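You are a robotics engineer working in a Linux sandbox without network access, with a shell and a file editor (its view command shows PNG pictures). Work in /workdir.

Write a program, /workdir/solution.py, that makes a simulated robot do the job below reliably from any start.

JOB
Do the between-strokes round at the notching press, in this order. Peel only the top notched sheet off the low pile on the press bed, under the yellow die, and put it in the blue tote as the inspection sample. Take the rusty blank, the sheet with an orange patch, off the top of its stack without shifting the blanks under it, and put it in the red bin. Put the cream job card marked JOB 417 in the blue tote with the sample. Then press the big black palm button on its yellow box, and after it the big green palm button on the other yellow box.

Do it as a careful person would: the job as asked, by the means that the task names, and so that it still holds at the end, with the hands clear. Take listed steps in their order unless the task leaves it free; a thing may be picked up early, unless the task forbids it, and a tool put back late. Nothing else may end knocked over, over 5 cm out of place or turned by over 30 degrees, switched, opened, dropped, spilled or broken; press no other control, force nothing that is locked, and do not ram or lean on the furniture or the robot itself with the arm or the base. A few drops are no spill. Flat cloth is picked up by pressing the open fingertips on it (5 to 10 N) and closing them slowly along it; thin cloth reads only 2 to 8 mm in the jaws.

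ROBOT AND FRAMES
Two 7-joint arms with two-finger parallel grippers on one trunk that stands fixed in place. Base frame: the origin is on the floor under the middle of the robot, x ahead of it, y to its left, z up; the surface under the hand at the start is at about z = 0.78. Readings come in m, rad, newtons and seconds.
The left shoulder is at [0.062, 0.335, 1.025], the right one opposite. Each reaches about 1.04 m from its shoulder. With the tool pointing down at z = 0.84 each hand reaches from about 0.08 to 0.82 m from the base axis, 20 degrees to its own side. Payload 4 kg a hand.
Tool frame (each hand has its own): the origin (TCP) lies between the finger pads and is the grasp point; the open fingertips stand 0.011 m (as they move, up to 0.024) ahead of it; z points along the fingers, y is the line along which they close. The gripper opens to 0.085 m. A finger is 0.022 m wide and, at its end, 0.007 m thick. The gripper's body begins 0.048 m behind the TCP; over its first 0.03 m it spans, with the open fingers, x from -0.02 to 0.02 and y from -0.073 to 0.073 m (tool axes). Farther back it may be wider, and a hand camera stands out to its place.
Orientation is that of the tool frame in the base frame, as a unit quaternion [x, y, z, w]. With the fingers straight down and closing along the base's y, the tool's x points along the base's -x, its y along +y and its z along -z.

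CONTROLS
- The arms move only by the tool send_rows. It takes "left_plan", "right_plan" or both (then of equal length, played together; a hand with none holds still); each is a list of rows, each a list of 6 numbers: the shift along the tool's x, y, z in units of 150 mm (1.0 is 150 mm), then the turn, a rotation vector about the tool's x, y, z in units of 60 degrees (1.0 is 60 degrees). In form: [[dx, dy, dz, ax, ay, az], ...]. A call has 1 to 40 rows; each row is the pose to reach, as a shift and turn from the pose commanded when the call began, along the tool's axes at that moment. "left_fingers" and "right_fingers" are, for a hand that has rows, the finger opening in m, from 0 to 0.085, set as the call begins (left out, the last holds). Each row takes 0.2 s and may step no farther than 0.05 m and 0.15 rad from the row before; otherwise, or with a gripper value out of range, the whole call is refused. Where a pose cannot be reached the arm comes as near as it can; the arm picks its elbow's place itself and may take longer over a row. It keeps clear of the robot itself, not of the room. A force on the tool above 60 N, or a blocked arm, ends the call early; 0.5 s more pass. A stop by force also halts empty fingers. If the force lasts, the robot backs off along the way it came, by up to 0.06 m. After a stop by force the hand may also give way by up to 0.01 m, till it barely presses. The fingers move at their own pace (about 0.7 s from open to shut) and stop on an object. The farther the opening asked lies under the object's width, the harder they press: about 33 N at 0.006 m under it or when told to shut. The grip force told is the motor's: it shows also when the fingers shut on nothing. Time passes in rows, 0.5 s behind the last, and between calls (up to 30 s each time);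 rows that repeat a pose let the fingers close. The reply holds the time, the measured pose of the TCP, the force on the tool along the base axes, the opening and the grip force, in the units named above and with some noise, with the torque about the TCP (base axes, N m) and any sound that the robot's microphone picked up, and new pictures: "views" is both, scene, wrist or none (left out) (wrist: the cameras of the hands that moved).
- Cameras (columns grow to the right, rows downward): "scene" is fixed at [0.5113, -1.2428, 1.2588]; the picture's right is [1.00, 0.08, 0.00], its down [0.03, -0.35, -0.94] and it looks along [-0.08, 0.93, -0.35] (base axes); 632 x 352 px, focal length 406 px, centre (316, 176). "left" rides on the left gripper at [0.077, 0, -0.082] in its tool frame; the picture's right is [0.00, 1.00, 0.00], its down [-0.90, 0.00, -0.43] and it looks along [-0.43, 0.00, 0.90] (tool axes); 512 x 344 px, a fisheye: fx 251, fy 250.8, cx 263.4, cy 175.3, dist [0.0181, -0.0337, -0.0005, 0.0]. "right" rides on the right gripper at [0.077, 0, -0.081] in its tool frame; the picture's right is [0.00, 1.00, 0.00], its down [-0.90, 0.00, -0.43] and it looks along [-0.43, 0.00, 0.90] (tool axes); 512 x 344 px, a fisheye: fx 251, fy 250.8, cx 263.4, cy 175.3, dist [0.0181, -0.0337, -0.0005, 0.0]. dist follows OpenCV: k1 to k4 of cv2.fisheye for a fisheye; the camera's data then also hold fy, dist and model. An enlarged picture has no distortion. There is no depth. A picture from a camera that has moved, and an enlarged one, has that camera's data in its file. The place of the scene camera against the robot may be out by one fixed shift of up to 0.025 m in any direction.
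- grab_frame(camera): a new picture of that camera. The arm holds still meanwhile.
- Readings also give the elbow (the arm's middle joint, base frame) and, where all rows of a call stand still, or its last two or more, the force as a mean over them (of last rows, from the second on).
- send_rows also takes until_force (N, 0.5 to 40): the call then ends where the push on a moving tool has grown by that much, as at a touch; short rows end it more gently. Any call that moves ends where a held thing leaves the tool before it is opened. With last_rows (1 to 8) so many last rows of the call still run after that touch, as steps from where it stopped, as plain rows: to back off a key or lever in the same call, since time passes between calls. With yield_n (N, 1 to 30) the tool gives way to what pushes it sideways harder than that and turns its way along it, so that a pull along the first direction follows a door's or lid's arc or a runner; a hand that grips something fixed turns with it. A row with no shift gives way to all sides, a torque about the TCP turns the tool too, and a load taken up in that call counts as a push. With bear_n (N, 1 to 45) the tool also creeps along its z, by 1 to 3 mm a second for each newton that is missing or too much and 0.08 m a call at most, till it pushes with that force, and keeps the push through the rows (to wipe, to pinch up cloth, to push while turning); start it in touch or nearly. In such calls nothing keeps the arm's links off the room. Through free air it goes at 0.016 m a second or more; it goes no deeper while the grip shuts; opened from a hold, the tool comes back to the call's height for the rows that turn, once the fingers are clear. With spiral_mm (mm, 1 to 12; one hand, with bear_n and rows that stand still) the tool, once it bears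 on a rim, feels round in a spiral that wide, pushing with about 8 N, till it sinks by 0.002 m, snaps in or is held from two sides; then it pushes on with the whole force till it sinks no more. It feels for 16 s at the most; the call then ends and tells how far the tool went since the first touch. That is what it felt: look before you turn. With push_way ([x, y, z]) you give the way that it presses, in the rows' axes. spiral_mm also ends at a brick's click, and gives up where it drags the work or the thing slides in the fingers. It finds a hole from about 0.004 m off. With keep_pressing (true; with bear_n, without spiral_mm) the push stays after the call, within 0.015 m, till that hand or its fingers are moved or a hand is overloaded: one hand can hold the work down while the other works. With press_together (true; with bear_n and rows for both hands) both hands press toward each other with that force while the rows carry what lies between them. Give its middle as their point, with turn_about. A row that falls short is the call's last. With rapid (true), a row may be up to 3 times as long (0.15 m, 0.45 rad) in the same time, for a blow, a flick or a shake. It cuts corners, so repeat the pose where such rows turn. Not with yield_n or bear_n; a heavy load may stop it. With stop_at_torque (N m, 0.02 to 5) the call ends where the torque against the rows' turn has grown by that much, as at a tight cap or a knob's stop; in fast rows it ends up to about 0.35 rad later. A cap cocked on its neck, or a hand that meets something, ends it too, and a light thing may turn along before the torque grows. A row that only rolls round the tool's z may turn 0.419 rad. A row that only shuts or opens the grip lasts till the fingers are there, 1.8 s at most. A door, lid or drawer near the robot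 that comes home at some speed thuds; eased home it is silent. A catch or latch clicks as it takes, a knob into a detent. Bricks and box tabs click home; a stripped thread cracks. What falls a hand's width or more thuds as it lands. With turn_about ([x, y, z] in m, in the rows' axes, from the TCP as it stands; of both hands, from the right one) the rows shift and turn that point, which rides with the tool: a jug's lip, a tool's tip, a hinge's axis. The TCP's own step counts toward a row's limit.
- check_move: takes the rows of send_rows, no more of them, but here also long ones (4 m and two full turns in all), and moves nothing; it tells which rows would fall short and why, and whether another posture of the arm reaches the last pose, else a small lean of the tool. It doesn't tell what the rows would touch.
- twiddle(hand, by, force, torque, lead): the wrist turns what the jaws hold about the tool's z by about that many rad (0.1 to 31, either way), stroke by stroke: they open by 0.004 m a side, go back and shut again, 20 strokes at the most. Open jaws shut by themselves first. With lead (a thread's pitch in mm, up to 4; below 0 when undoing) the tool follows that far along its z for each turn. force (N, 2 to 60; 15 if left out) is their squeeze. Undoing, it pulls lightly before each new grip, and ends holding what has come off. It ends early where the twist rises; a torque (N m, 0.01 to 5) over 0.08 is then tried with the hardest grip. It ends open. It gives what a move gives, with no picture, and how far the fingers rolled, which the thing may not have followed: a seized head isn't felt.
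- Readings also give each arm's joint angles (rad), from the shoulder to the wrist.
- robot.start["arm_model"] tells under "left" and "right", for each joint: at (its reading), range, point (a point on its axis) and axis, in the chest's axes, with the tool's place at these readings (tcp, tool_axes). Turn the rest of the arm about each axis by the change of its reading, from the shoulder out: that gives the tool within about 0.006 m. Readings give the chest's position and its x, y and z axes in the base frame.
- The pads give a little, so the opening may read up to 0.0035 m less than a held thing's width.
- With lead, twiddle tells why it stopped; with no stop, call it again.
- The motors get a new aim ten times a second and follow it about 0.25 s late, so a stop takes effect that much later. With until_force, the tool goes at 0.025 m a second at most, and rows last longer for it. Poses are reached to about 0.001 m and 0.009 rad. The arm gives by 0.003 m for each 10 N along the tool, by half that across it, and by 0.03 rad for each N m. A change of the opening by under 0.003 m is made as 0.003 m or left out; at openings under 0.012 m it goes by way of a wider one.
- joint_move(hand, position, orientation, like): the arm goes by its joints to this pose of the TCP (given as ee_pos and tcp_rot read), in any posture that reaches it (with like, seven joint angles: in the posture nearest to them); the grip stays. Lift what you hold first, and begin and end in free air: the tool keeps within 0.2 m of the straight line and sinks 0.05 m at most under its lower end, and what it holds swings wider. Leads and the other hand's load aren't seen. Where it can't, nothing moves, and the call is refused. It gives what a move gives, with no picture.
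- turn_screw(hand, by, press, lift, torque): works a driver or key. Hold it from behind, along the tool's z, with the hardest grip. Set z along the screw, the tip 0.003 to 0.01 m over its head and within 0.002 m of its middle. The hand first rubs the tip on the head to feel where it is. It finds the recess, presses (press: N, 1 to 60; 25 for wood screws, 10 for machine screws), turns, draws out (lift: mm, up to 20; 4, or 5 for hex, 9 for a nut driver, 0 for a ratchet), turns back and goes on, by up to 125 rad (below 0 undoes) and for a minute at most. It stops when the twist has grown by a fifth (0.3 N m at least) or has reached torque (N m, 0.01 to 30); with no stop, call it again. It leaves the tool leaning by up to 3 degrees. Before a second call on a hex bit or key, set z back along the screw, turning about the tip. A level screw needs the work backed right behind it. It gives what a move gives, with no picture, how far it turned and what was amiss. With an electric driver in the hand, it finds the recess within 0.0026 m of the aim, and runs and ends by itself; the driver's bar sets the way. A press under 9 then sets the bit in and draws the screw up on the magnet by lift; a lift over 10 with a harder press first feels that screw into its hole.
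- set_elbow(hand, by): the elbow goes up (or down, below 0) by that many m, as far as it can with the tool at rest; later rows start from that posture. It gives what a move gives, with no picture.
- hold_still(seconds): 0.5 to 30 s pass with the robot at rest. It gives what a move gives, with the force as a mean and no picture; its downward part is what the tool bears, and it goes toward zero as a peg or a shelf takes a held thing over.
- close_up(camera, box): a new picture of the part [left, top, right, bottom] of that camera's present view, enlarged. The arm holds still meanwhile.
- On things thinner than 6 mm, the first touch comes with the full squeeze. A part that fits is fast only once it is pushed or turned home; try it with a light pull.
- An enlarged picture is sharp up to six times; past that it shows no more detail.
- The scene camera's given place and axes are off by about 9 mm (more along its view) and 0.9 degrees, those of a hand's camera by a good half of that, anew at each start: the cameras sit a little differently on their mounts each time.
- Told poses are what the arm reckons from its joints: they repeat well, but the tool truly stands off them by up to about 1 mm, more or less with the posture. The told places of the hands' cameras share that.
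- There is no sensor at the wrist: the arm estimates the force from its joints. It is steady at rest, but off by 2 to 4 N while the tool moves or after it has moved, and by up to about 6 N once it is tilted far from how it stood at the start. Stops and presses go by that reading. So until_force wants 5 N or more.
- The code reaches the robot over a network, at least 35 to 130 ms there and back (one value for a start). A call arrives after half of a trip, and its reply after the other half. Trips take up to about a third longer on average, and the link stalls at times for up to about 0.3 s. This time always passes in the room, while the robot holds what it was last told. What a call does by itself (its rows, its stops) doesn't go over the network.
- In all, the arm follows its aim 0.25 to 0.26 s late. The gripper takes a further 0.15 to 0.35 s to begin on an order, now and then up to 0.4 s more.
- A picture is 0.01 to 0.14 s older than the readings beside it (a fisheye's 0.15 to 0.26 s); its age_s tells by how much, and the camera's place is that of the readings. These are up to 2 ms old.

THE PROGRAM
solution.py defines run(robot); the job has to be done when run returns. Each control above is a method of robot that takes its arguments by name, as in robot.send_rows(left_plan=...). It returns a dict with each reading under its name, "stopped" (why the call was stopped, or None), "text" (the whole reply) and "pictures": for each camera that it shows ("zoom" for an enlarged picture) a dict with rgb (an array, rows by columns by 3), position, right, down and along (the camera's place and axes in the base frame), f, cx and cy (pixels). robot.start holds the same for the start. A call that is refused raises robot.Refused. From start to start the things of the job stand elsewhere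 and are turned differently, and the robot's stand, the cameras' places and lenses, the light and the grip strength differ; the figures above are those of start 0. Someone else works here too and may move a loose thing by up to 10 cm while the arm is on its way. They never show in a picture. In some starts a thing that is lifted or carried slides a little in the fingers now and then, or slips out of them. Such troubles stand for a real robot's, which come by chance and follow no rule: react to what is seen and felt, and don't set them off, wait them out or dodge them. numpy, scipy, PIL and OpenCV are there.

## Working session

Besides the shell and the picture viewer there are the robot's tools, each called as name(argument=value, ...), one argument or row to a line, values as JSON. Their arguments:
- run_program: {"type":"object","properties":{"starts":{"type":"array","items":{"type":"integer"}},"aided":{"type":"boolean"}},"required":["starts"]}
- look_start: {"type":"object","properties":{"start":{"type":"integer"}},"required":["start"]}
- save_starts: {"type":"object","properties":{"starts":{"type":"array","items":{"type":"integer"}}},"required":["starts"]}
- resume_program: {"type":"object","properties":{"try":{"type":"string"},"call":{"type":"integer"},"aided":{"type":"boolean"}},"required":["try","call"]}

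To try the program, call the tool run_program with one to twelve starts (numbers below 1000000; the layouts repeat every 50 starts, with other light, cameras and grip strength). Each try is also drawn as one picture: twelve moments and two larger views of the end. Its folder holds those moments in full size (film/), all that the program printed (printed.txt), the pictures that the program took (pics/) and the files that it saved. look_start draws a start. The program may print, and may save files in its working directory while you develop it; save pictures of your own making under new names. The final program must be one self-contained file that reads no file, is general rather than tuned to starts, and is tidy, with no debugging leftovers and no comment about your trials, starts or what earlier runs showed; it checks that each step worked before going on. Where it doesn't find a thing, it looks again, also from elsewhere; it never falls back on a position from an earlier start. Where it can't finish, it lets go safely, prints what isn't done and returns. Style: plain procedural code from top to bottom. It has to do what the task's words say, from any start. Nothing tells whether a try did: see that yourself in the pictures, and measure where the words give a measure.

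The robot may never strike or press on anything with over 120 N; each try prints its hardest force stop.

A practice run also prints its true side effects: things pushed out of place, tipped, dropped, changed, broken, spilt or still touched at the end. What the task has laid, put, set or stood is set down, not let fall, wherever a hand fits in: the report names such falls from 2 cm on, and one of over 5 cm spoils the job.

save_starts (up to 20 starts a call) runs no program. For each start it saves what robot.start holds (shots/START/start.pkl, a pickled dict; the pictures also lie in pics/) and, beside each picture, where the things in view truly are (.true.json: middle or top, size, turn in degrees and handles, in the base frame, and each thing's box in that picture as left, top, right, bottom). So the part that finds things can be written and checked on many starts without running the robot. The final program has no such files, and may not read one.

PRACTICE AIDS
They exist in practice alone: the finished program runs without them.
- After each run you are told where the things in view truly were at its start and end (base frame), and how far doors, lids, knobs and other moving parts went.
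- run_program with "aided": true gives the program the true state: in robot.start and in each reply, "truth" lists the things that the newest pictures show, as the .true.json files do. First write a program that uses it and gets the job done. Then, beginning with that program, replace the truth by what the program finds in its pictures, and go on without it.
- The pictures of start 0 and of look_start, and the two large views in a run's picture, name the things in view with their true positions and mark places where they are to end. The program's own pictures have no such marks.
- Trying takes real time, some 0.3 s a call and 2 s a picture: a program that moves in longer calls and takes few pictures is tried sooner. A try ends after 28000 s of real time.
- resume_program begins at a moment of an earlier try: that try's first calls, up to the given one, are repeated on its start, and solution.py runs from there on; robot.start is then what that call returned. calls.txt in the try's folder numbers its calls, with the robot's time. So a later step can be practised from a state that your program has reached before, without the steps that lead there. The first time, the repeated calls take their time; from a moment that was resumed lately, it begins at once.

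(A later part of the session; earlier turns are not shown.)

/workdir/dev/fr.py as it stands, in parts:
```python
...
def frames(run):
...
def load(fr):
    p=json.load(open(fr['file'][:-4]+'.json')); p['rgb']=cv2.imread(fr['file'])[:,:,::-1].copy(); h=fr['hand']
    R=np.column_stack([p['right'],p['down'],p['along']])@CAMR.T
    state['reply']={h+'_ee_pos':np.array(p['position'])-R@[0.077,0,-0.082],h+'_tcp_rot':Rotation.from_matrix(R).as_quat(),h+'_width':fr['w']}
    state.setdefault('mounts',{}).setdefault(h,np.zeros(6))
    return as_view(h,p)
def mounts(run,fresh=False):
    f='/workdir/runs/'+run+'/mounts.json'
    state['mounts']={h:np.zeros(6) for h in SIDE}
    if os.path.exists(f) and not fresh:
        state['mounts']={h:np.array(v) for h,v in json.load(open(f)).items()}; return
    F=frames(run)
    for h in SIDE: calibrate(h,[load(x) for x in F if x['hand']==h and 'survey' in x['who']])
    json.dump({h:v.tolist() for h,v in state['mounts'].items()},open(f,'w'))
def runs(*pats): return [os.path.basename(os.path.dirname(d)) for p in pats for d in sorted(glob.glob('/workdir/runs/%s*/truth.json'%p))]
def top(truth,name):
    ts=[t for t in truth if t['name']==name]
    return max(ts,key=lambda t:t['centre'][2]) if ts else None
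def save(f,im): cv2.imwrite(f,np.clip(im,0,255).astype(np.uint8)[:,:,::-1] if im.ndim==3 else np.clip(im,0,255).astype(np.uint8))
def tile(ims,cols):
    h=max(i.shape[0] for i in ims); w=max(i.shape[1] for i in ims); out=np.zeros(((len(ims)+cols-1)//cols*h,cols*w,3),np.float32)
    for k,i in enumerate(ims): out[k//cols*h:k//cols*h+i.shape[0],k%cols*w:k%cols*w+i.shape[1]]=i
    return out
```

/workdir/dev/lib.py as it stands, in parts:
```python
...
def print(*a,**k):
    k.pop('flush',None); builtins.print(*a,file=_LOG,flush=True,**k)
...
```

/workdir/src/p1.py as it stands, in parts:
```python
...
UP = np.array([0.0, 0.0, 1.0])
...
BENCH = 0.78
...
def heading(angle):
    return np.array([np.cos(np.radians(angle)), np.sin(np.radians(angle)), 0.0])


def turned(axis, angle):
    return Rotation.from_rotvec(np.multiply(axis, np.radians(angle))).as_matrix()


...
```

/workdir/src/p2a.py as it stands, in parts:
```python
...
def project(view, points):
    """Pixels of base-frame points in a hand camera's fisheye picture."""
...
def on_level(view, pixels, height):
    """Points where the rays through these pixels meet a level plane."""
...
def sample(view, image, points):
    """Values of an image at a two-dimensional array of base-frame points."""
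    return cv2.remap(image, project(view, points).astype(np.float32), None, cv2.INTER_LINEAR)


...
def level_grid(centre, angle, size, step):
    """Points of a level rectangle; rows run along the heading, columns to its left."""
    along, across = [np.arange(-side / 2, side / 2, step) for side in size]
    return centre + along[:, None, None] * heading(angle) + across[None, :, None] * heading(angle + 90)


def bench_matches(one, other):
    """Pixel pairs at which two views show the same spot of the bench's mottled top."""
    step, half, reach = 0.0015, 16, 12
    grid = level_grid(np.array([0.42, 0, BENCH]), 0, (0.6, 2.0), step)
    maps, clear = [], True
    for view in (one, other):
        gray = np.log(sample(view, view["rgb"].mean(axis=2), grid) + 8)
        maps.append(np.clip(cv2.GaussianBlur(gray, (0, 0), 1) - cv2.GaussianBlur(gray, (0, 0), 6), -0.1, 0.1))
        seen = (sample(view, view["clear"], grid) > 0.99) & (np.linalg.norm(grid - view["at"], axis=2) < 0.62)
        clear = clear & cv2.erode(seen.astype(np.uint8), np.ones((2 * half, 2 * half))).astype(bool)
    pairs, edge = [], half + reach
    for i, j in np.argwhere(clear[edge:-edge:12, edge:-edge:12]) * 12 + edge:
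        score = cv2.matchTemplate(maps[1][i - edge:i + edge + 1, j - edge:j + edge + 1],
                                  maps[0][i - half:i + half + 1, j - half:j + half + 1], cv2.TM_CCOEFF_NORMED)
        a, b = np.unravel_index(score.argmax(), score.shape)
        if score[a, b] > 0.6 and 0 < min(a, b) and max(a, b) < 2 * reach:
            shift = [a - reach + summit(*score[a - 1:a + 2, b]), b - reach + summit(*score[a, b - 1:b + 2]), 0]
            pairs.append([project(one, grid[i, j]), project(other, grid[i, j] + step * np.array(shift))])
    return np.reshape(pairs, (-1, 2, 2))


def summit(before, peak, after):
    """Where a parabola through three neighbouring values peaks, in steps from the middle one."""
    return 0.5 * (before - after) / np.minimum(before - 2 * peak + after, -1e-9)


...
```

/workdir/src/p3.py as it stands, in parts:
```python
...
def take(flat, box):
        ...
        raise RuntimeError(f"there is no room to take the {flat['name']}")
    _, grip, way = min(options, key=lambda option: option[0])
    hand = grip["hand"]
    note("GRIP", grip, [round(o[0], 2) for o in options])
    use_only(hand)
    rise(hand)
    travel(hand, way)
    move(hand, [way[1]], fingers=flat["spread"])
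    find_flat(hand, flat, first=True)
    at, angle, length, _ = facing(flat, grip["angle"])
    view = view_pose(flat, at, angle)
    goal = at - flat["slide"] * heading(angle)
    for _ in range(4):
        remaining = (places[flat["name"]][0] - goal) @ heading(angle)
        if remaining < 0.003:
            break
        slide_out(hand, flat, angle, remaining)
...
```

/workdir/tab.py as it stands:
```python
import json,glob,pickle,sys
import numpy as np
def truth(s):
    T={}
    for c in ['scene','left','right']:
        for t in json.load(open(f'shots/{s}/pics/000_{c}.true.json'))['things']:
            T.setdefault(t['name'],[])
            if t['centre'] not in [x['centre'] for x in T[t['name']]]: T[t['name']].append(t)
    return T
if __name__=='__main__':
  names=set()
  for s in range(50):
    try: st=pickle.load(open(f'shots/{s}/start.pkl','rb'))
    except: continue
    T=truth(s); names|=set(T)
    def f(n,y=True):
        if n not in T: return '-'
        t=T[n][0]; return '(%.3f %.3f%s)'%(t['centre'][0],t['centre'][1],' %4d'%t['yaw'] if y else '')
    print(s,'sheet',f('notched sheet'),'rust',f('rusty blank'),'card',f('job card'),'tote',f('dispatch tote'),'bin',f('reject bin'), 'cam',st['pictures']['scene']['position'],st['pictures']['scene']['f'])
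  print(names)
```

View /tmp/m.png

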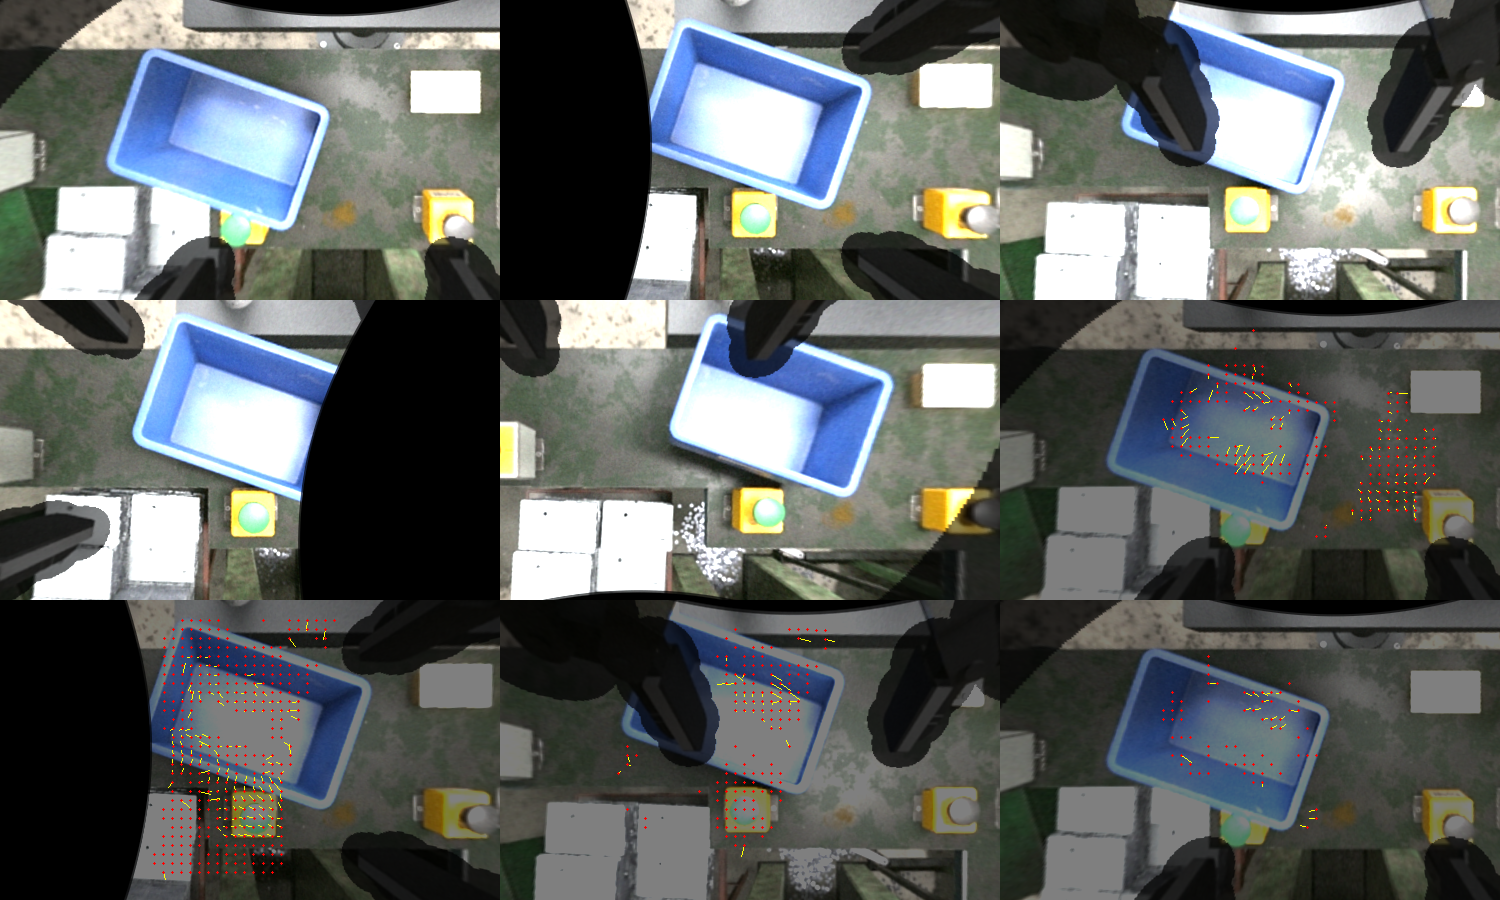

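```bash
cd /workdir; python3 - <<'E'
s=open('src/p2a.py').read()
a=s.index('def bench_matches'); b=s.index('def summit')
s=s[:a]+'''def bench_pattern(view, grid):
    """The mottling of the bare bench at these points, and where it can be seen."""
    rgb = sample(view, view["rgb"], grid)
    gray = np.log(rgb.mean(axis=2) + 8)
    bare = (rgb.max(axis=2) < 150) & (np.ptp(rgb, axis=2) < 0.25 * rgb.max(axis=2) + 10)
    bare &= (sample(view, view["clear"], grid) > 0.99) & (np.linalg.norm(grid - view["at"], axis=2) < 0.62)
    bare = cv2.erode(bare.astype(np.float32), np.ones((9, 9)))
    smooth = cv2.GaussianBlur(gray * bare, (0, 0), 6) / (cv2.GaussianBlur(bare, (0, 0), 6) + 1e-6)
    return np.clip(cv2.GaussianBlur(gray, (0, 0), 1) - smooth, -0.1, 0.1) * bare, bare


def bench_matches(one, other):
    """Pixel pairs at which two views show the same spot of the bench."""
    step, half, reach = 0.0015, 16, 12
    grid = level_grid(np.array([0.42, one["at"][1], BENCH]), 0, (0.6, 1.0), step)
    (first, first_bare), (second, second_bare) = bench_pattern(one, grid), bench_pattern(other, grid)
    shared = cv2.blur(first_bare * second_bare, (2 * half, 2 * half)) > 0.75
    pairs, edge = [], half + reach
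    for i, j in np.argwhere(shared[edge:-edge:14, edge:-edge:14]) * 14 + edge:
        score = cv2.matchTemplate(second[i - edge:i + edge + 1, j - edge:j + edge + 1],
                                  first[i - half:i + half + 1, j - half:j + half + 1], cv2.TM_CCOEFF_NORMED)
        a, b = np.unravel_index(score.argmax(), score.shape)
        if score[a, b] > 0.55 and 0 < min(a, b) and max(a, b) < 2 * reach:
            shift = [a - reach + summit(*score[a - 1:a + 2, b]), b - reach + summit(*score[a, b - 1:b + 2]), 0]
            pairs.append([project(one, grid[i, j]), project(other, grid[i, j] + step * np.array(shift))])
    return np.reshape(pairs, (-1, 2, 2))


'''+s[b:]
open('src/p2a.py','w').write(s)
E
cat > /tmp/a.py <<'E'
exec(open('/workdir/dev/fr.py').read())
for r in runs('025'):
    t=time.time(); print(r); mounts(r,True)
print('   %.1fs'%(time.time()-t))
E
python3 /tmp/a.py
```

```text
025_start102
    MOUNT left [3.235 4.102 1.797] [ 0.326 -0.113 -0.208] 367 654
    MOUNT right [ 2.924 -3.15  -5.369] [-0.256 -0.494 -0.417] 219 421
025_start108
    MOUNT left [-6.671  1.45   9.67 ] [ 0.457 -0.008  0.061] 885 1400
    MOUNT right [  1.571  -2.221 -16.534] [ 0.055 -0.263 -0.368] 529 818
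025_start111
    MOUNT left [ 2.386 -1.222  5.313] [ 0.303 -0.353  0.116] 1066 1495
    MOUNT right [ 2.05  -5.168  4.074] [-0.243 -0.142  0.243] 463 1129
025_start116
    MOUNT left [-3.223 -0.423 -8.718] [-0.169 -0.081 -0.06 ] 278 523
    MOUNT right [ -3.532  -2.788 -12.003] [ 0.021 -0.094  0.137] 352 719
025_start124
    MOUNT left [-4.068  4.233 -0.672] [-0.529 -0.128 -0.18 ] 288 524
    MOUNT right [  0.854   2.179 -11.354] [ 0.002 -0.086  0.011] 175 395
025_start127
    MOUNT left [ 4.11   0.092 -1.029] [ 0.201  0.461 -0.033] 487 853
    MOUNT right [ 4.281 -3.15   4.879] [-0.252 -0.413 -0.382] 683 1051
025_start128
    MOUNT left [  2.714   1.41  -14.151] [-0.039  0.516 -0.231] 1147 1501
    MOUNT right [-0.708 -0.478 -1.34 ] [-0.342  0.002 -0.291] 933 1722
025_start133
    MOUNT left [ 1.497 -2.609  7.858] [-0.549 -0.057 -0.312] 352 710
    MOUNT right [ 1.679 -8.449  4.309] [-0.284 -0.155  0.186] 264 610
025_start138
    MOUNT left [ 0.831 -4.617 -8.839] [-0.012  0.07  -0.392] 448 781
    MOUNT right [3.805 1.353 1.719] [ 0.502  0.257 -0.169] 120 351
025_start141
    MOUNT left [ 0.48   0.063 -7.668] [ 0.073 -0.119 -0.361] 781 1176
    MOUNT right [ 7.774 -6.488  3.764] [ 0.514 -0.045  0.019] 692 1239
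025_start142
    MOUNT left [ 2.125 -0.858  1.135] [-0.186 -0.688 -0.471] 907 1546
    MOUNT right [ 2.965 -2.016 -6.615] [ 0.541 -0.085 -0.414] 696 1329
025_start149
    MOUNT left [-1.042 -1.361 -0.093] [-0.128 -0.332 -0.576] 338 575
    MOUNT right [ 3.237 -4.778 -2.748] [-0.193  0.537  0.205] 608 1061
   10.9s
```

```bash
cd /workdir; cat > /tmp/a.py <<'E'
exec(open('/workdir/dev/fr.py').read())
ims=[]
name=sys.argv[1]
for r in runs('025')[:6]:
    mounts(r)
    F=[f for f in frames(r) if f['who'][0]=='find_flat']
    F=[f for f in F if top(f['truth'],name) and np.linalg.norm(np.subtract(top(f['truth'],name)['centre'],json.load(open(f['file'][:-4]+'.json'))['position'])[:2])<0.14]
    t0=top(F[0]['truth'],name)
    for f in F[:2]:
        v=load(f); st=0.0007
        g=level_grid(np.array(t0['centre'])-0.02*heading(t0['yaw']+90),t0['yaw']+90,(0.22,0.25),st)[::-1,::-1]
        ims.append(sample(v,v['rgb'],np.ascontiguousarray(g)))
save('/tmp/m.png',tile(ims,4))
E
python3 /tmp/a.py "notched sheet"
```

```text
(no output)
```

View /tmp/m.png

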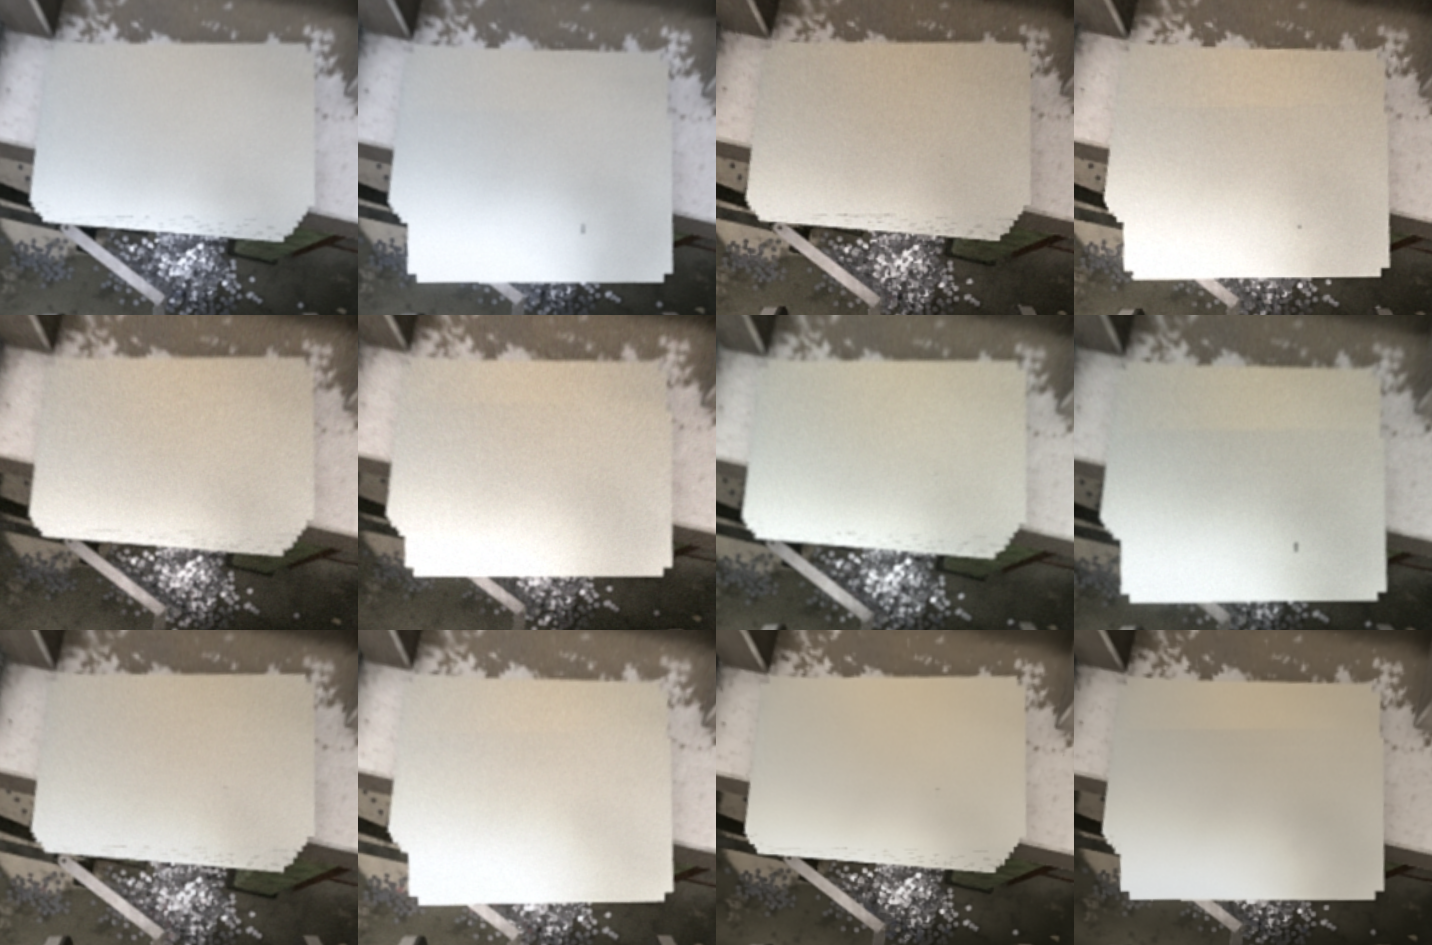

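```bash
cd /workdir; sed -i 's/st=0.0007/st=0.0009/; s/(0.22,0.25)/(0.24,0.28)/' /tmp/a.py; python3 /tmp/a.py "rusty blank"
```

```text
(no output)
```

View /tmp/m.png

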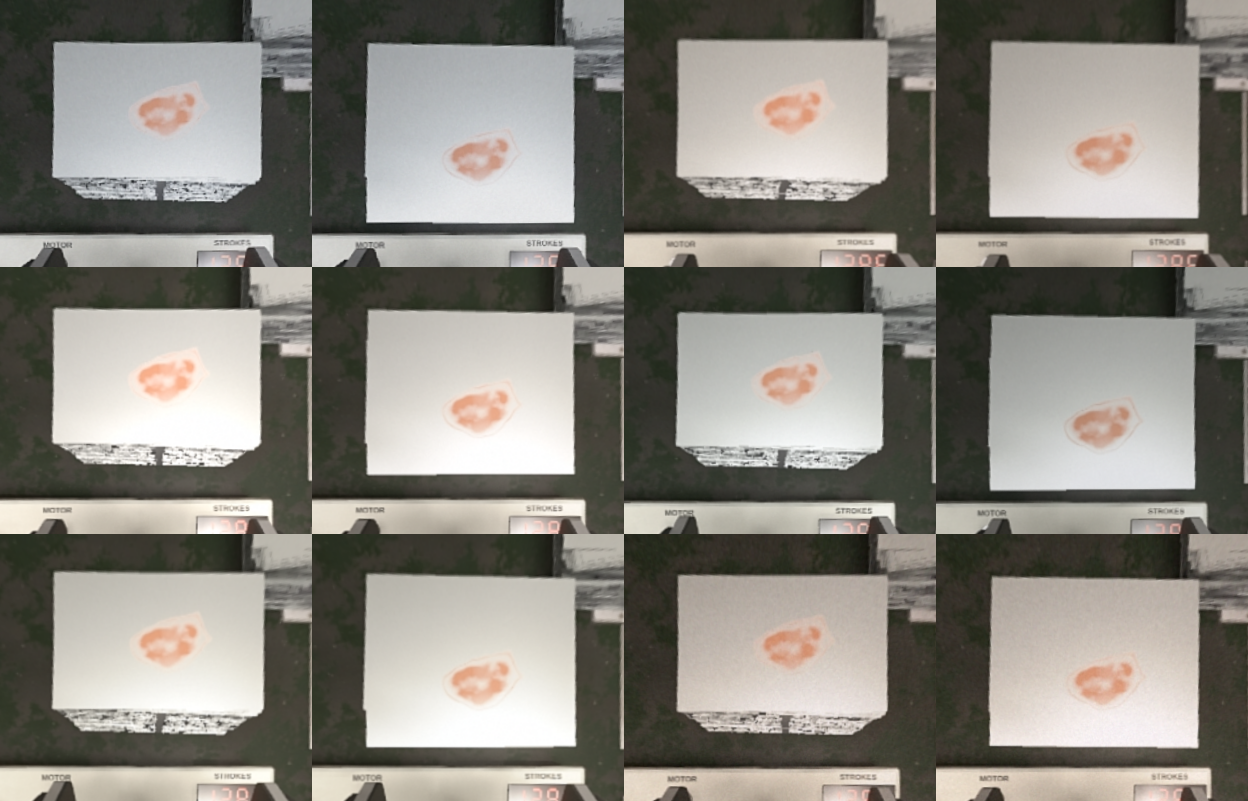

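```bash
cd /workdir; cat > src/p2b.py <<'E'
# ---------------------------------------------------------------- recognising things

def coloured(rgb, colour):
    red, green, blue = np.moveaxis(rgb, -1, 0)
    if colour == "blue":
        return blue > np.maximum(1.3 * red, 1.1 * green) + 8
    if colour == "red":
        return (red > 1.45 * green + 8) & (green < 1.35 * blue + 8)
    if colour == "yellow":
        return (np.minimum(red, green) > 1.45 * blue + 15) & (red > 0.9 * green)
    if colour == "green":
        return green > np.maximum(1.25 * red, blue) + 5
    if colour == "orange":
        return (red > green + 18) & (green > blue + 4) & (blue > 0.35 * red) & (red > 120)
    neutral = np.ptp(rgb, axis=-1) < 0.22 * rgb.max(axis=-1) + 8
    return neutral & (green > 150) if colour == "white" else neutral


def patches(view, colour):
    """Outlines, in pixels, of the picture's patches of one colour."""
    mask = (coloured(cv2.GaussianBlur(view["rgb"], (0, 0), 0.7), colour) * view["clear"]).astype(np.uint8)
    mask = cv2.morphologyEx(mask, cv2.MORPH_OPEN, np.ones((2, 2)), anchor=(-1, -1)) if 0 else mask
    return [line[:, 0] for line in cv2.findContours(mask, cv2.RETR_EXTERNAL, cv2.CHAIN_APPROX_NONE)[0]
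            if cv2.contourArea(line) > 40]


def on_bench(at):
    return 0.15 < at[0] < 0.8 and abs(at[1]) < 1.0


def fit_blocks(view, block):
    """(quality, centre of the top, heading) of each patch whose silhouette is this block's.

    A silhouette is compared by how far it extends in each direction; directions in which
    the patch is cut off by the fingers or the picture's border do not count.
    """
    lines = patches(view, block["colour"])
    pixels = np.concatenate(lines + [np.zeros((0, 2), int)])
    points = on_level(view, pixels, block["top"])[:, :2]
    true_edge = cv2.erode(view["clear"], np.ones((5, 5)))[pixels[:, 1], pixels[:, 0]] > 0
    ways = heading(np.arange(0, 360, 5))[:2]
    shrink = (view["at"][2] - block["top"]) / (view["at"][2] - block["bottom"])
    corners = np.array([[1, 1], [1, -1], [-1, -1], [-1, 1]]) / 2

    def extents(pose):
        axes = turned(UP, pose[2])[:2, :2].T
        top = pose[:2] + corners * np.subtract(block["size"], 2 * block["round"]) @ axes
        foot = pose[:2] + corners * np.subtract(block["foot"], 2 * block["round"]) @ axes
        foot = view["at"][:2] + shrink * (foot - view["at"][:2])
        return (np.vstack([top, foot]) @ ways).max(axis=0) + block["round"]

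    fits = []
    for line in lines:
        outline = on_level(view, line, block["top"])[:, :2]
        centre, sides, angle = cv2.minAreaRect(outline.astype(np.float32))
        if not on_bench(centre) or not 0.3 < np.prod(sides) / np.prod(block["size"]) < 3.5:
            continue
        best = (0,)
        for turn in (0, 45, 90, 135):
            pose = np.array([*centre, angle + turn])
            for margin in (None, 0.02, 0.008):
                near = (np.isin(pixels @ [1, 1000], line @ [1, 1000]) if margin is None
                        else (points @ ways - extents(pose)).max(axis=1) < margin)
                if not near.any():
                    break
                reach = points[near] @ ways
                counts = true_edge[near][reach.argmax(axis=0)]
                fit = least_squares(lambda trial: (extents(trial) - reach.max(axis=0)) * counts, pose,
                                    loss="cauchy", f_scale=0.003, x_scale=[0.01, 0.01, 5], max_nfev=25)
                pose = fit.x
            else:
                quality = np.sum(counts * (2 * np.exp(-(fit.fun / 0.004) ** 2) - 1)) / len(counts)
                best = max(best, (quality, np.r_[pose[:2], block["top"]], pose[2]), key=lambda fit: fit[0])
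        if best[0] > 0.1:
            fits.append(best)
    return fits


E
python3 - <<'E'
s=open('/workdir/src/p1.py').read()
s=s.replace("return np.array([np.cos(np.radians(angle)), np.sin(np.radians(angle)), 0.0])","return np.array([np.cos(np.radians(angle)), np.sin(np.radians(angle)), 0.0 * angle])")
open('/workdir/src/p1.py','w').write(s)
s=open('/workdir/src/p2b.py').read()
s=s.replace('''    mask = cv2.morphologyEx(mask, cv2.MORPH_OPEN, np.ones((2, 2)), anchor=(-1, -1)) if 0 else mask\n''','')
open('/workdir/src/p2b.py','w').write(s)
E
cat > /tmp/b.py <<'E'
exec(open('/workdir/dev/fr.py').read())
BL={'dispatch tote':dict(colour='blue',top=0.90,bottom=0.78,size=(0.30,0.20),foot=(0.275,0.175),round=0.018),
'reject bin':dict(colour='red',top=0.905,bottom=0.78,size=(0.235,0.15),foot=(0.225,0.14),round=0.004),
'job card':dict(colour='white',top=0.812,bottom=0.81,size=(0.127,0.076),foot=(0.127,0.076),round=0.002),
'palm':dict(colour='yellow',top=0.835,bottom=0.78,size=(0.075,0.075),foot=(0.075,0.075),round=0.006)}
name=sys.argv[1]; t0=time.time(); n=0
for r in runs('025'):
    mounts(r); F=frames(r); T=[t for f in F if f['who'][0]=='survey' for t in f['truth']]
    ts=[top(T,n_) for n_ in ([name] if name!='palm' else ['black palm button','green palm button'])]
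    out=[]
    for f in F:
        if f['who'][0]!='survey': continue
        v=load(f); n+=1
        for q,at,a in fit_blocks(v,BL[name]):
            t=min(ts,key=lambda t:np.linalg.norm(at[:2]-t['centre'][:2])); e=1000*(at-t['centre'])[:2]
            ya=t.get('yaw',0)+(90 if name=='reject bin' else 0); m=90 if name=='palm' else 180
            out.append((q,'%.2f(%.0f %.0f %.0f)'%(q,*e,(a-ya+m/2)%m-m/2)))
    print(r[-3:],' '.join(o[1] for o in sorted(out)[::-1][:9]))
print((time.time()-t0)/n)
E
for n in "dispatch tote" "reject bin" "job card" palm; do python3 /tmp/b.py "$n"; done
```

```text
102 0.88(-2 -1 0) 0.87(1 -2 0) 0.70(0 -3 1) 0.46(0 -1 1) 0.43(1 -13 -1) 0.40(1 -1 1) 0.22(-49 35 -87)
108 0.65(1 -2 1) 0.49(-1 -3 -0) 0.44(-0 -5 0) 0.41(-2 -4 1) 0.28(-1 -3 -0)
111 0.61(2 -3 1) 0.34(-5 -10 1)
116 0.70(-1 1 1) 0.67(-1 1 1) 0.43(1 2 -0) 0.23(23 5 1) 0.22(-8 -22 2) 0.21(-56 -6 82) 0.21(-8 -11 3) 0.16(-3 -9 -1)
124 0.82(1 -2 1) 0.66(-2 -1 1) 0.50(-1 -3 0) 0.40(11 3 -4) 0.36(-1 -17 -1) 0.35(0 -1 1) 0.23(-43 44 -89)
127 0.44(0 1 -0) 0.40(-3 -5 -0) 0.34(-1 -17 -1) 0.28(-2 -0 0) 0.25(-2 -22 -0) 0.23(-37 37 -89) 0.16(-6 -30 -5) 0.12(-4 -6 0) 0.12(-3 9 3)
128 0.53(-3 -3 0) 0.37(-3 -11 0) 0.33(-1 -18 -1) 0.19(8 -6 -2)
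133 0.52(-0 3 0) 0.46(3 5 -1) 0.34(-0 -12 -1) 0.34(-0 -17 1) 0.32(-2 -1 -1) 0.28(0 1 -0) 0.22(-57 35 -87) 0.16(-1 4 0)
138 0.81(2 0 0) 0.52(1 1 1) 0.49(2 2 -0) 0.48(0 0 0) 0.43(-1 2 0) 0.33(6 -12 2) 0.31(1 -12 -1) 0.24(-33 51 -89)
141 0.86(1 1 0) 0.66(0 0 -1) 0.27(-1 -23 1)
142 0.42(-0 -2 1) 0.33(-2 3 0) 0.24(-10 -3 4)
149 0.51(-4 -2 -0) 0.47(-3 -1 1) 0.45(-1 0 0) 0.41(4 -6 -0) 0.30(-3 -20 -1) 0.24(-5 -14 2) 0.19(-2 -2 0)
0.06019947131474813
102 0.98(0 -1 -0) 0.70(-4 -4 1) 0.68(-0 -1 -0) 0.60(-0 1 1) 0.56(-1 -2 -0) 0.49(-0 -2 -0) 0.42(-1 5 -2) 0.38(-7 8 1) 0.26(-1 4 -2)
108 0.56(0 -0 0) 0.51(-1 1 -1) 0.50(-1 -7 -0) 0.45(-1 2 -1) 0.44(-1 -9 0) 0.27(-1 -7 0)
111 0.70(-3 3 -1) 0.68(-1 3 0) 0.41(-3 -7 -1) 0.38(-3 4 -1) 0.37(-6 1 0) 0.29(-2 -6 -0)
116 0.88(-2 0 0) 0.86(-1 -0 -0) 0.64(-2 -1 1) 0.63(-2 6 0) 0.57(-0 -0 0) 0.26(-6 4 0) 0.10(34 -37 -85)
124 0.89(-1 -3 0) 0.72(2 -2 0) 0.67(1 -0 1) 0.48(0 0 -1) 0.46(-2 -2 1) 0.41(1 4 0) 0.22(-5 2 1)
127 0.94(-0 -2 0) 0.75(-1 -2 -0) 0.63(-3 -4 -0) 0.47(-0 2 0) 0.37(-5 2 -0) 0.27(-44 -38 86) 0.21(-42 -33 84)
128 0.94(1 -0 1) 0.81(-1 -1 1) 0.57(-5 0 0) 0.51(-2 -1 0) 0.50(-8 4 1) 0.46(-3 -6 -0) 0.37(-1 -2 -1) 0.19(-1 -3 1)
133 0.73(1 2 -0) 0.71(-0 1 -0) 0.67(-1 -1 -0) 0.47(-0 1 0) 0.36(-6 3 -0) 0.34(-6 11 0)
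138 0.87(1 1 0) 0.87(2 5 0) 0.86(0 1 0) 0.46(-1 -2 0) 0.45(0 3 0) 0.20(-14 2 5)
141 0.68(-0 -0 -0) 0.66(1 2 -0) 0.65(1 -1 0) 0.48(0 0 -0) 0.28(-6 9 -1) 0.20(-4 3 -1) 0.15(37 -41 87)
142 0.77(2 -0 -0) 0.65(-0 -1 -1) 0.45(1 0 0) 0.44(-0 -4 -1) 0.43(0 2 0) 0.34(-45 -44 90) 0.32(-1 1 -1) 0.32(-46 -48 -88)
149 0.94(-2 0 0) 0.90(-1 -0 0) 0.70(-3 0 -0) 0.65(-2 -1 0) 0.40(-5 4 -2) 0.37(-5 5 -1) 0.24(35 36 -87)
0.05050646464029948
102 0.97(1 -2 1) 0.88(0 -2 0) 0.74(-1 -4 -0) 0.68(-1 -5 -1) 0.49(-0 -1 0) 0.39(356 -440 -2) 0.37(-131 -451 -2) 0.35(328 -610 86) 0.32(242 262 89)
108 0.98(1 -2 0) 0.98(-0 -2 -0) 0.95(0 -4 -0) 0.93(0 -3 -0) 0.70(-1 -3 0) 0.58(251 505 -89) 0.43(251 -234 -3) 0.33(332 -432 -0) 0.29(508 39 -70)
111 0.98(0 -0 0) 0.96(-0 -1 0) 0.91(-0 -2 0) 0.82(-1 -1 0) 0.72(-1 -3 0) 0.57(322 -432 -4) 0.56(476 -256 1) 0.49(244 503 -90) 0.47(3 -10 4)
116 0.96(-2 1 -0) 0.76(-1 1 -0) 0.49(-3 -0 0) 0.48(-2 -2 0) 0.41(497 -344 2) 0.41(248 -492 -4) 0.39(433 -669 -7) 0.37(353 -646 81) 0.37(444 394 -2)
124 0.96(0 -1 0) 0.69(-1 -3 -0) 0.67(-1 -2 -1) 0.62(2 -2 0) 0.56(232 -651 -2) 0.53(-0 -3 -1) 0.49(-1 -2 -1) 0.47(331 -583 -2) 0.45(354 -506 -2)
127 0.90(-2 -4 0) 0.74(-1 -2 -0) 0.72(-1 -4 0) 0.48(-3 -4 -1) 0.44(500 -430 7) 0.43(-119 509 44) 0.39(241 152 -88) 0.31(306 -722 -86) 0.31(406 162 2)
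128 0.99(-0 -1 0) 0.98(-0 -0 0) 0.98(-1 -1 0) 0.87(-2 -1 -0) 0.73(1 -3 0) 0.51(-2 -4 1) 0.51(-1 -3 0) 0.44(362 -378 -7) 0.28(249 -198 89)
133 0.98(0 1 -0) 0.93(-0 -0 -0) 0.90(-1 -2 -1) 0.82(-2 8 -1) 0.68(0 7 -0) 0.54(237 229 -89) 0.46(-1 6 2) 0.45(-2 1 -2) 0.35(246 248 -88)
138 0.93(2 1 0) 0.88(2 -2 0) 0.83(0 -0 0) 0.70(321 -675 -2) 0.65(-1 3 -0) 0.60(2 -0 -0) 0.58(-2 -2 -0) 0.57(224 -653 1) 0.50(0 -0 1)
141 0.96(1 -1 0) 0.94(-0 -0 0) 0.90(-1 -3 0) 0.51(-1 -3 -0) 0.49(-0 -3 0) 0.45(-2 5 0) 0.45(494 -341 -0) 0.43(349 -680 -2) 0.37(236 234 88)
142 0.98(-1 -1 -1) 0.98(-1 -1 -0) 0.97(-1 -2 0) 0.74(-2 -0 0) 0.74(-0 -0 -0) 0.64(-2 -3 1) 0.53(367 -375 83) 0.45(250 -224 -4) 0.39(247 513 -84)
149 0.98(-1 -0 -0) 0.87(-2 -5 0) 0.50(-3 -1 -1) 0.50(-2 -2 -0) 0.43(355 -798 3) 0.29(269 -781 1) 0.28(394 173 7) 0.26(246 -575 -2) 0.26(-4 -4 -3)
0.2944207489490509
102 0.84(2 -1 1) 0.79(1 -0 1) 0.73(1 -0 0) 0.72(1 -2 1) 0.56(1 -3 -2) 0.47(0 -1 4) 0.44(3 -3 2) 0.41(3 0 -4) 0.28(2 -7 -3)
108 0.86(2 -2 -1) 0.80(2 -3 -0) 0.77(1 -2 1) 0.70(1 -3 2) 0.62(1 -3 1) 0.60(2 -4 0) 0.59(0 -4 -1) 0.58(1 -4 1) 0.54(2 -2 2)
111 0.83(0 -1 0) 0.80(1 -0 1) 0.79(1 -0 -1) 0.76(1 -1 1) 0.71(1 -0 2) 0.64(0 -1 1) 0.56(1 -2 -0) 0.56(0 -0 2) 0.42(-0 -4 -1)
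116 0.79(-1 1 -1) 0.75(-0 1 1) 0.72(-1 0 2) 0.61(-2 0 -1) 0.58(0 0 4) 0.51(-2 -0 2) 0.48(-1 0 4) 0.31(0 1 4) 0.30(-2 -1 -4)
124 0.85(2 -2 1) 0.62(3 -4 1) 0.51(-0 -2 2) 0.48(3 -2 3) 0.42(1 -4 -3) 0.42(-1 6 -2) 0.38(-0 -1 5) 0.38(2 -2 -1) 0.32(2 -4 -0)
127 0.86(-1 -0 2) 0.81(-1 -1 2) 0.77(-1 0 1) 0.65(-2 -0 1) 0.60(0 -3 -1) 0.57(-2 -3 2) 0.47(-0 1 -1) 0.42(-0 -5 -5) 0.41(-0 -5 -2)
128 0.87(-0 -0 1) 0.87(-1 -1 1) 0.83(2 -1 1) 0.81(-1 -1 0) 0.81(0 -0 1) 0.68(-1 -0 1) 0.65(-1 -0 1) 0.59(2 -2 0) 0.40(-3 1 5)
133 0.86(2 2 0) 0.83(2 2 -1) 0.75(2 1 1) 0.60(2 1 2) 0.55(0 4 2) 0.54(1 -0 -1) 0.47(-0 -0 0) 0.42(1 10 -4) 0.39(0 2 2)
138 0.82(0 0 0) 0.76(4 1 1) 0.65(1 1 -0) 0.65(1 1 1) 0.62(3 -0 1) 0.48(6 -2 -2) 0.45(-0 8 -1) 0.39(-1 -1 6) 0.39(3 -0 -3)
141 0.75(1 1 -1) 0.72(1 1 -1) 0.67(1 2 -0) 0.64(1 -2 1) 0.63(2 -1 1) 0.45(1 -4 -2) 0.42(1 0 2) 0.40(0 1 6) 0.28(1 2 -0)
142 0.90(0 -1 0) 0.88(0 -1 -1) 0.87(0 -1 1) 0.80(-0 -1 -1) 0.66(-0 -2 1) 0.65(-1 -1 0) 0.59(0 -2 3) 0.51(0 -6 -2) 0.23(254 670 -36)
149 0.67(-2 -1 1) 0.64(1 -0 2) 0.59(1 -1 1) 0.43(0 -5 -2) 0.42(-0 -1 1) 0.34(-2 -0 -2) 0.29(-1 -0 0) 0.28(-1 -1 6) 0.25(-113 -574 -0)
0.14960907300313314
```

```bash
cd /workdir; python3 - <<'E'
import json,glob,numpy as np
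from collections import defaultdict
from tab import truth
D=defaultdict(list)
for d in sorted(glob.glob('runs/025*')):
    T=json.load(open(d+'/truth.json')); A={}
    for v in list(T.values())[:8]:
        for t in v['truth']: A.setdefault(t['name'],t)
    B=np.array(A['black palm button']['centre'])*[1,1,0]
    for n,t in A.items(): D[n].append((np.array(t['centre'])-B,t.get('size'),t.get('foot_top_z')))
for n,v in D.items():
    c=np.array([x[0] for x in v]); print(n,len(v),c.min(0).round(3),c.max(0).round(3),v[0][1],v[0][2])
R=defaultdict(list)
for s in range(50):
    T=truth(s)
    for n in ('dispatch tote','reject bin','job card'):
        if n in T: R[n].append(T[n][0]['centre'][:2]+[T[n][0]['yaw']])
for n,v in R.items(): print(n,len(v),np.min(v,0),np.max(v,0), np.sort(np.array(v)[:,1]).round(2))
E
```

```text
notched sheet 12 [ 0.284 -0.183  0.787] [ 0.284 -0.183  0.787] [0.185, 0.12, 0.001] [0.786, 0.787]
dispatch tote 12 [-0.234 -0.66   0.84 ] [-0.074 -0.204  0.841] [0.3, 0.2, 0.12] [0.78, 0.9]
rusty blank 12 [0.167 0.254 0.88 ] [0.167 0.254 0.88 ] [0.185, 0.12, 0.001] [0.88, 0.881]
reject bin 12 [-0.25  -0.132  0.842] [-0.075  0.392  0.843] [0.15, 0.235, 0.125] [0.78, 0.905]
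job card 12 [-0.235 -0.3    0.811] [-0.235  0.059  0.811] [0.127, 0.076, 0.002] [0.81, 0.812]
black palm button 12 [0.    0.    0.849] [0.    0.    0.849] None None
green palm button 12 [ 0.    -0.38   0.849] [ 0.    -0.38   0.849] None None
stop button 12 [-0.015  0.335  0.852] [-0.015  0.335  0.852] None None
mode selector 12 [-0.005  0.27   0.854] [-0.005  0.27   0.854] None None
start button 12 [-0.015  0.385  0.852] [-0.015  0.385  0.852] None None
counter reset button 12 [-0.02   0.175  0.852] [-0.02   0.175  0.852] None None
emergency stop knob 12 [0.    0.45  0.869] [0.    0.45  0.869] None None
steel blank 12 [0.167 0.254 0.879] [0.167 0.254 0.879] [0.185, 0.12, 0.001] [0.879, 0.88]
marker pen 8 [-0.185  0.67   0.789] [-0.185  0.67   0.789] [0.135, 0.02, 0.018] [0.78, 0.798]
sanding block 9 [-0.235 -0.3    0.795] [-0.235 -0.004  0.795] [0.11, 0.062, 0.03] [0.78, 0.81]
big spanner 5 [-0.28   0.694  0.785] [-0.28   0.694  0.785] [0.296, 0.058, 0.011] [0.78, 0.791]
strapped blank bundle 2 [0.168 0.256 0.859] [0.168 0.256 0.859] [0.185, 0.122, 0.03] [0.844, 0.874]
mains isolator 9 [-0.105 -0.86   0.863] [-0.105 -0.86   0.863] None None
dispatch tote 50 [   0.301   -0.675 -179.   ] [ 4.61e-01 -1.38e-01  1.80e+02] [-0.68 -0.68 -0.67 -0.67 -0.65 -0.63 -0.62 -0.61 -0.6  -0.6  -0.59 -0.56
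 -0.56 -0.56 -0.56 -0.55 -0.55 -0.54 -0.53 -0.52 -0.52 -0.52 -0.52 -0.47
 -0.46 -0.45 -0.44 -0.44 -0.43 -0.43 -0.42 -0.42 -0.4  -0.38 -0.36 -0.34
 -0.33 -0.33 -0.33 -0.33 -0.32 -0.31 -0.31 -0.27 -0.27 -0.25 -0.24 -0.24
 -0.22 -0.14]
reject bin 50 [ 2.72e-01 -1.02e-01 -1.79e+02] [  0.46    0.472 179.   ] [-0.1  -0.06 -0.06 -0.06 -0.04 -0.01 -0.    0.    0.01  0.02  0.03  0.04
  0.05  0.1   0.1   0.11  0.14  0.14  0.14  0.15  0.16  0.18  0.19  0.19
  0.2   0.22  0.22  0.22  0.24  0.25  0.26  0.27  0.27  0.28  0.29  0.3
  0.32  0.32  0.32  0.32  0.33  0.34  0.35  0.35  0.35  0.36  0.37  0.37
  0.38  0.47]
job card 50 [  0.269  -0.324 -90.   ] [  0.4     0.136 -90.   ] [-0.32 -0.32 -0.31 -0.28 -0.28 -0.27 -0.27 -0.27 -0.26 -0.23 -0.23 -0.23
 -0.22 -0.22 -0.22 -0.21 -0.21 -0.21 -0.21 -0.2  -0.16 -0.14 -0.14 -0.14
 -0.09 -0.09 -0.09 -0.08 -0.07 -0.07 -0.05 -0.05 -0.04 -0.03 -0.02 -0.01
 -0.01 -0.    0.    0.01  0.01  0.02  0.02  0.03  0.04  0.05  0.06  0.07
  0.08  0.14]
```

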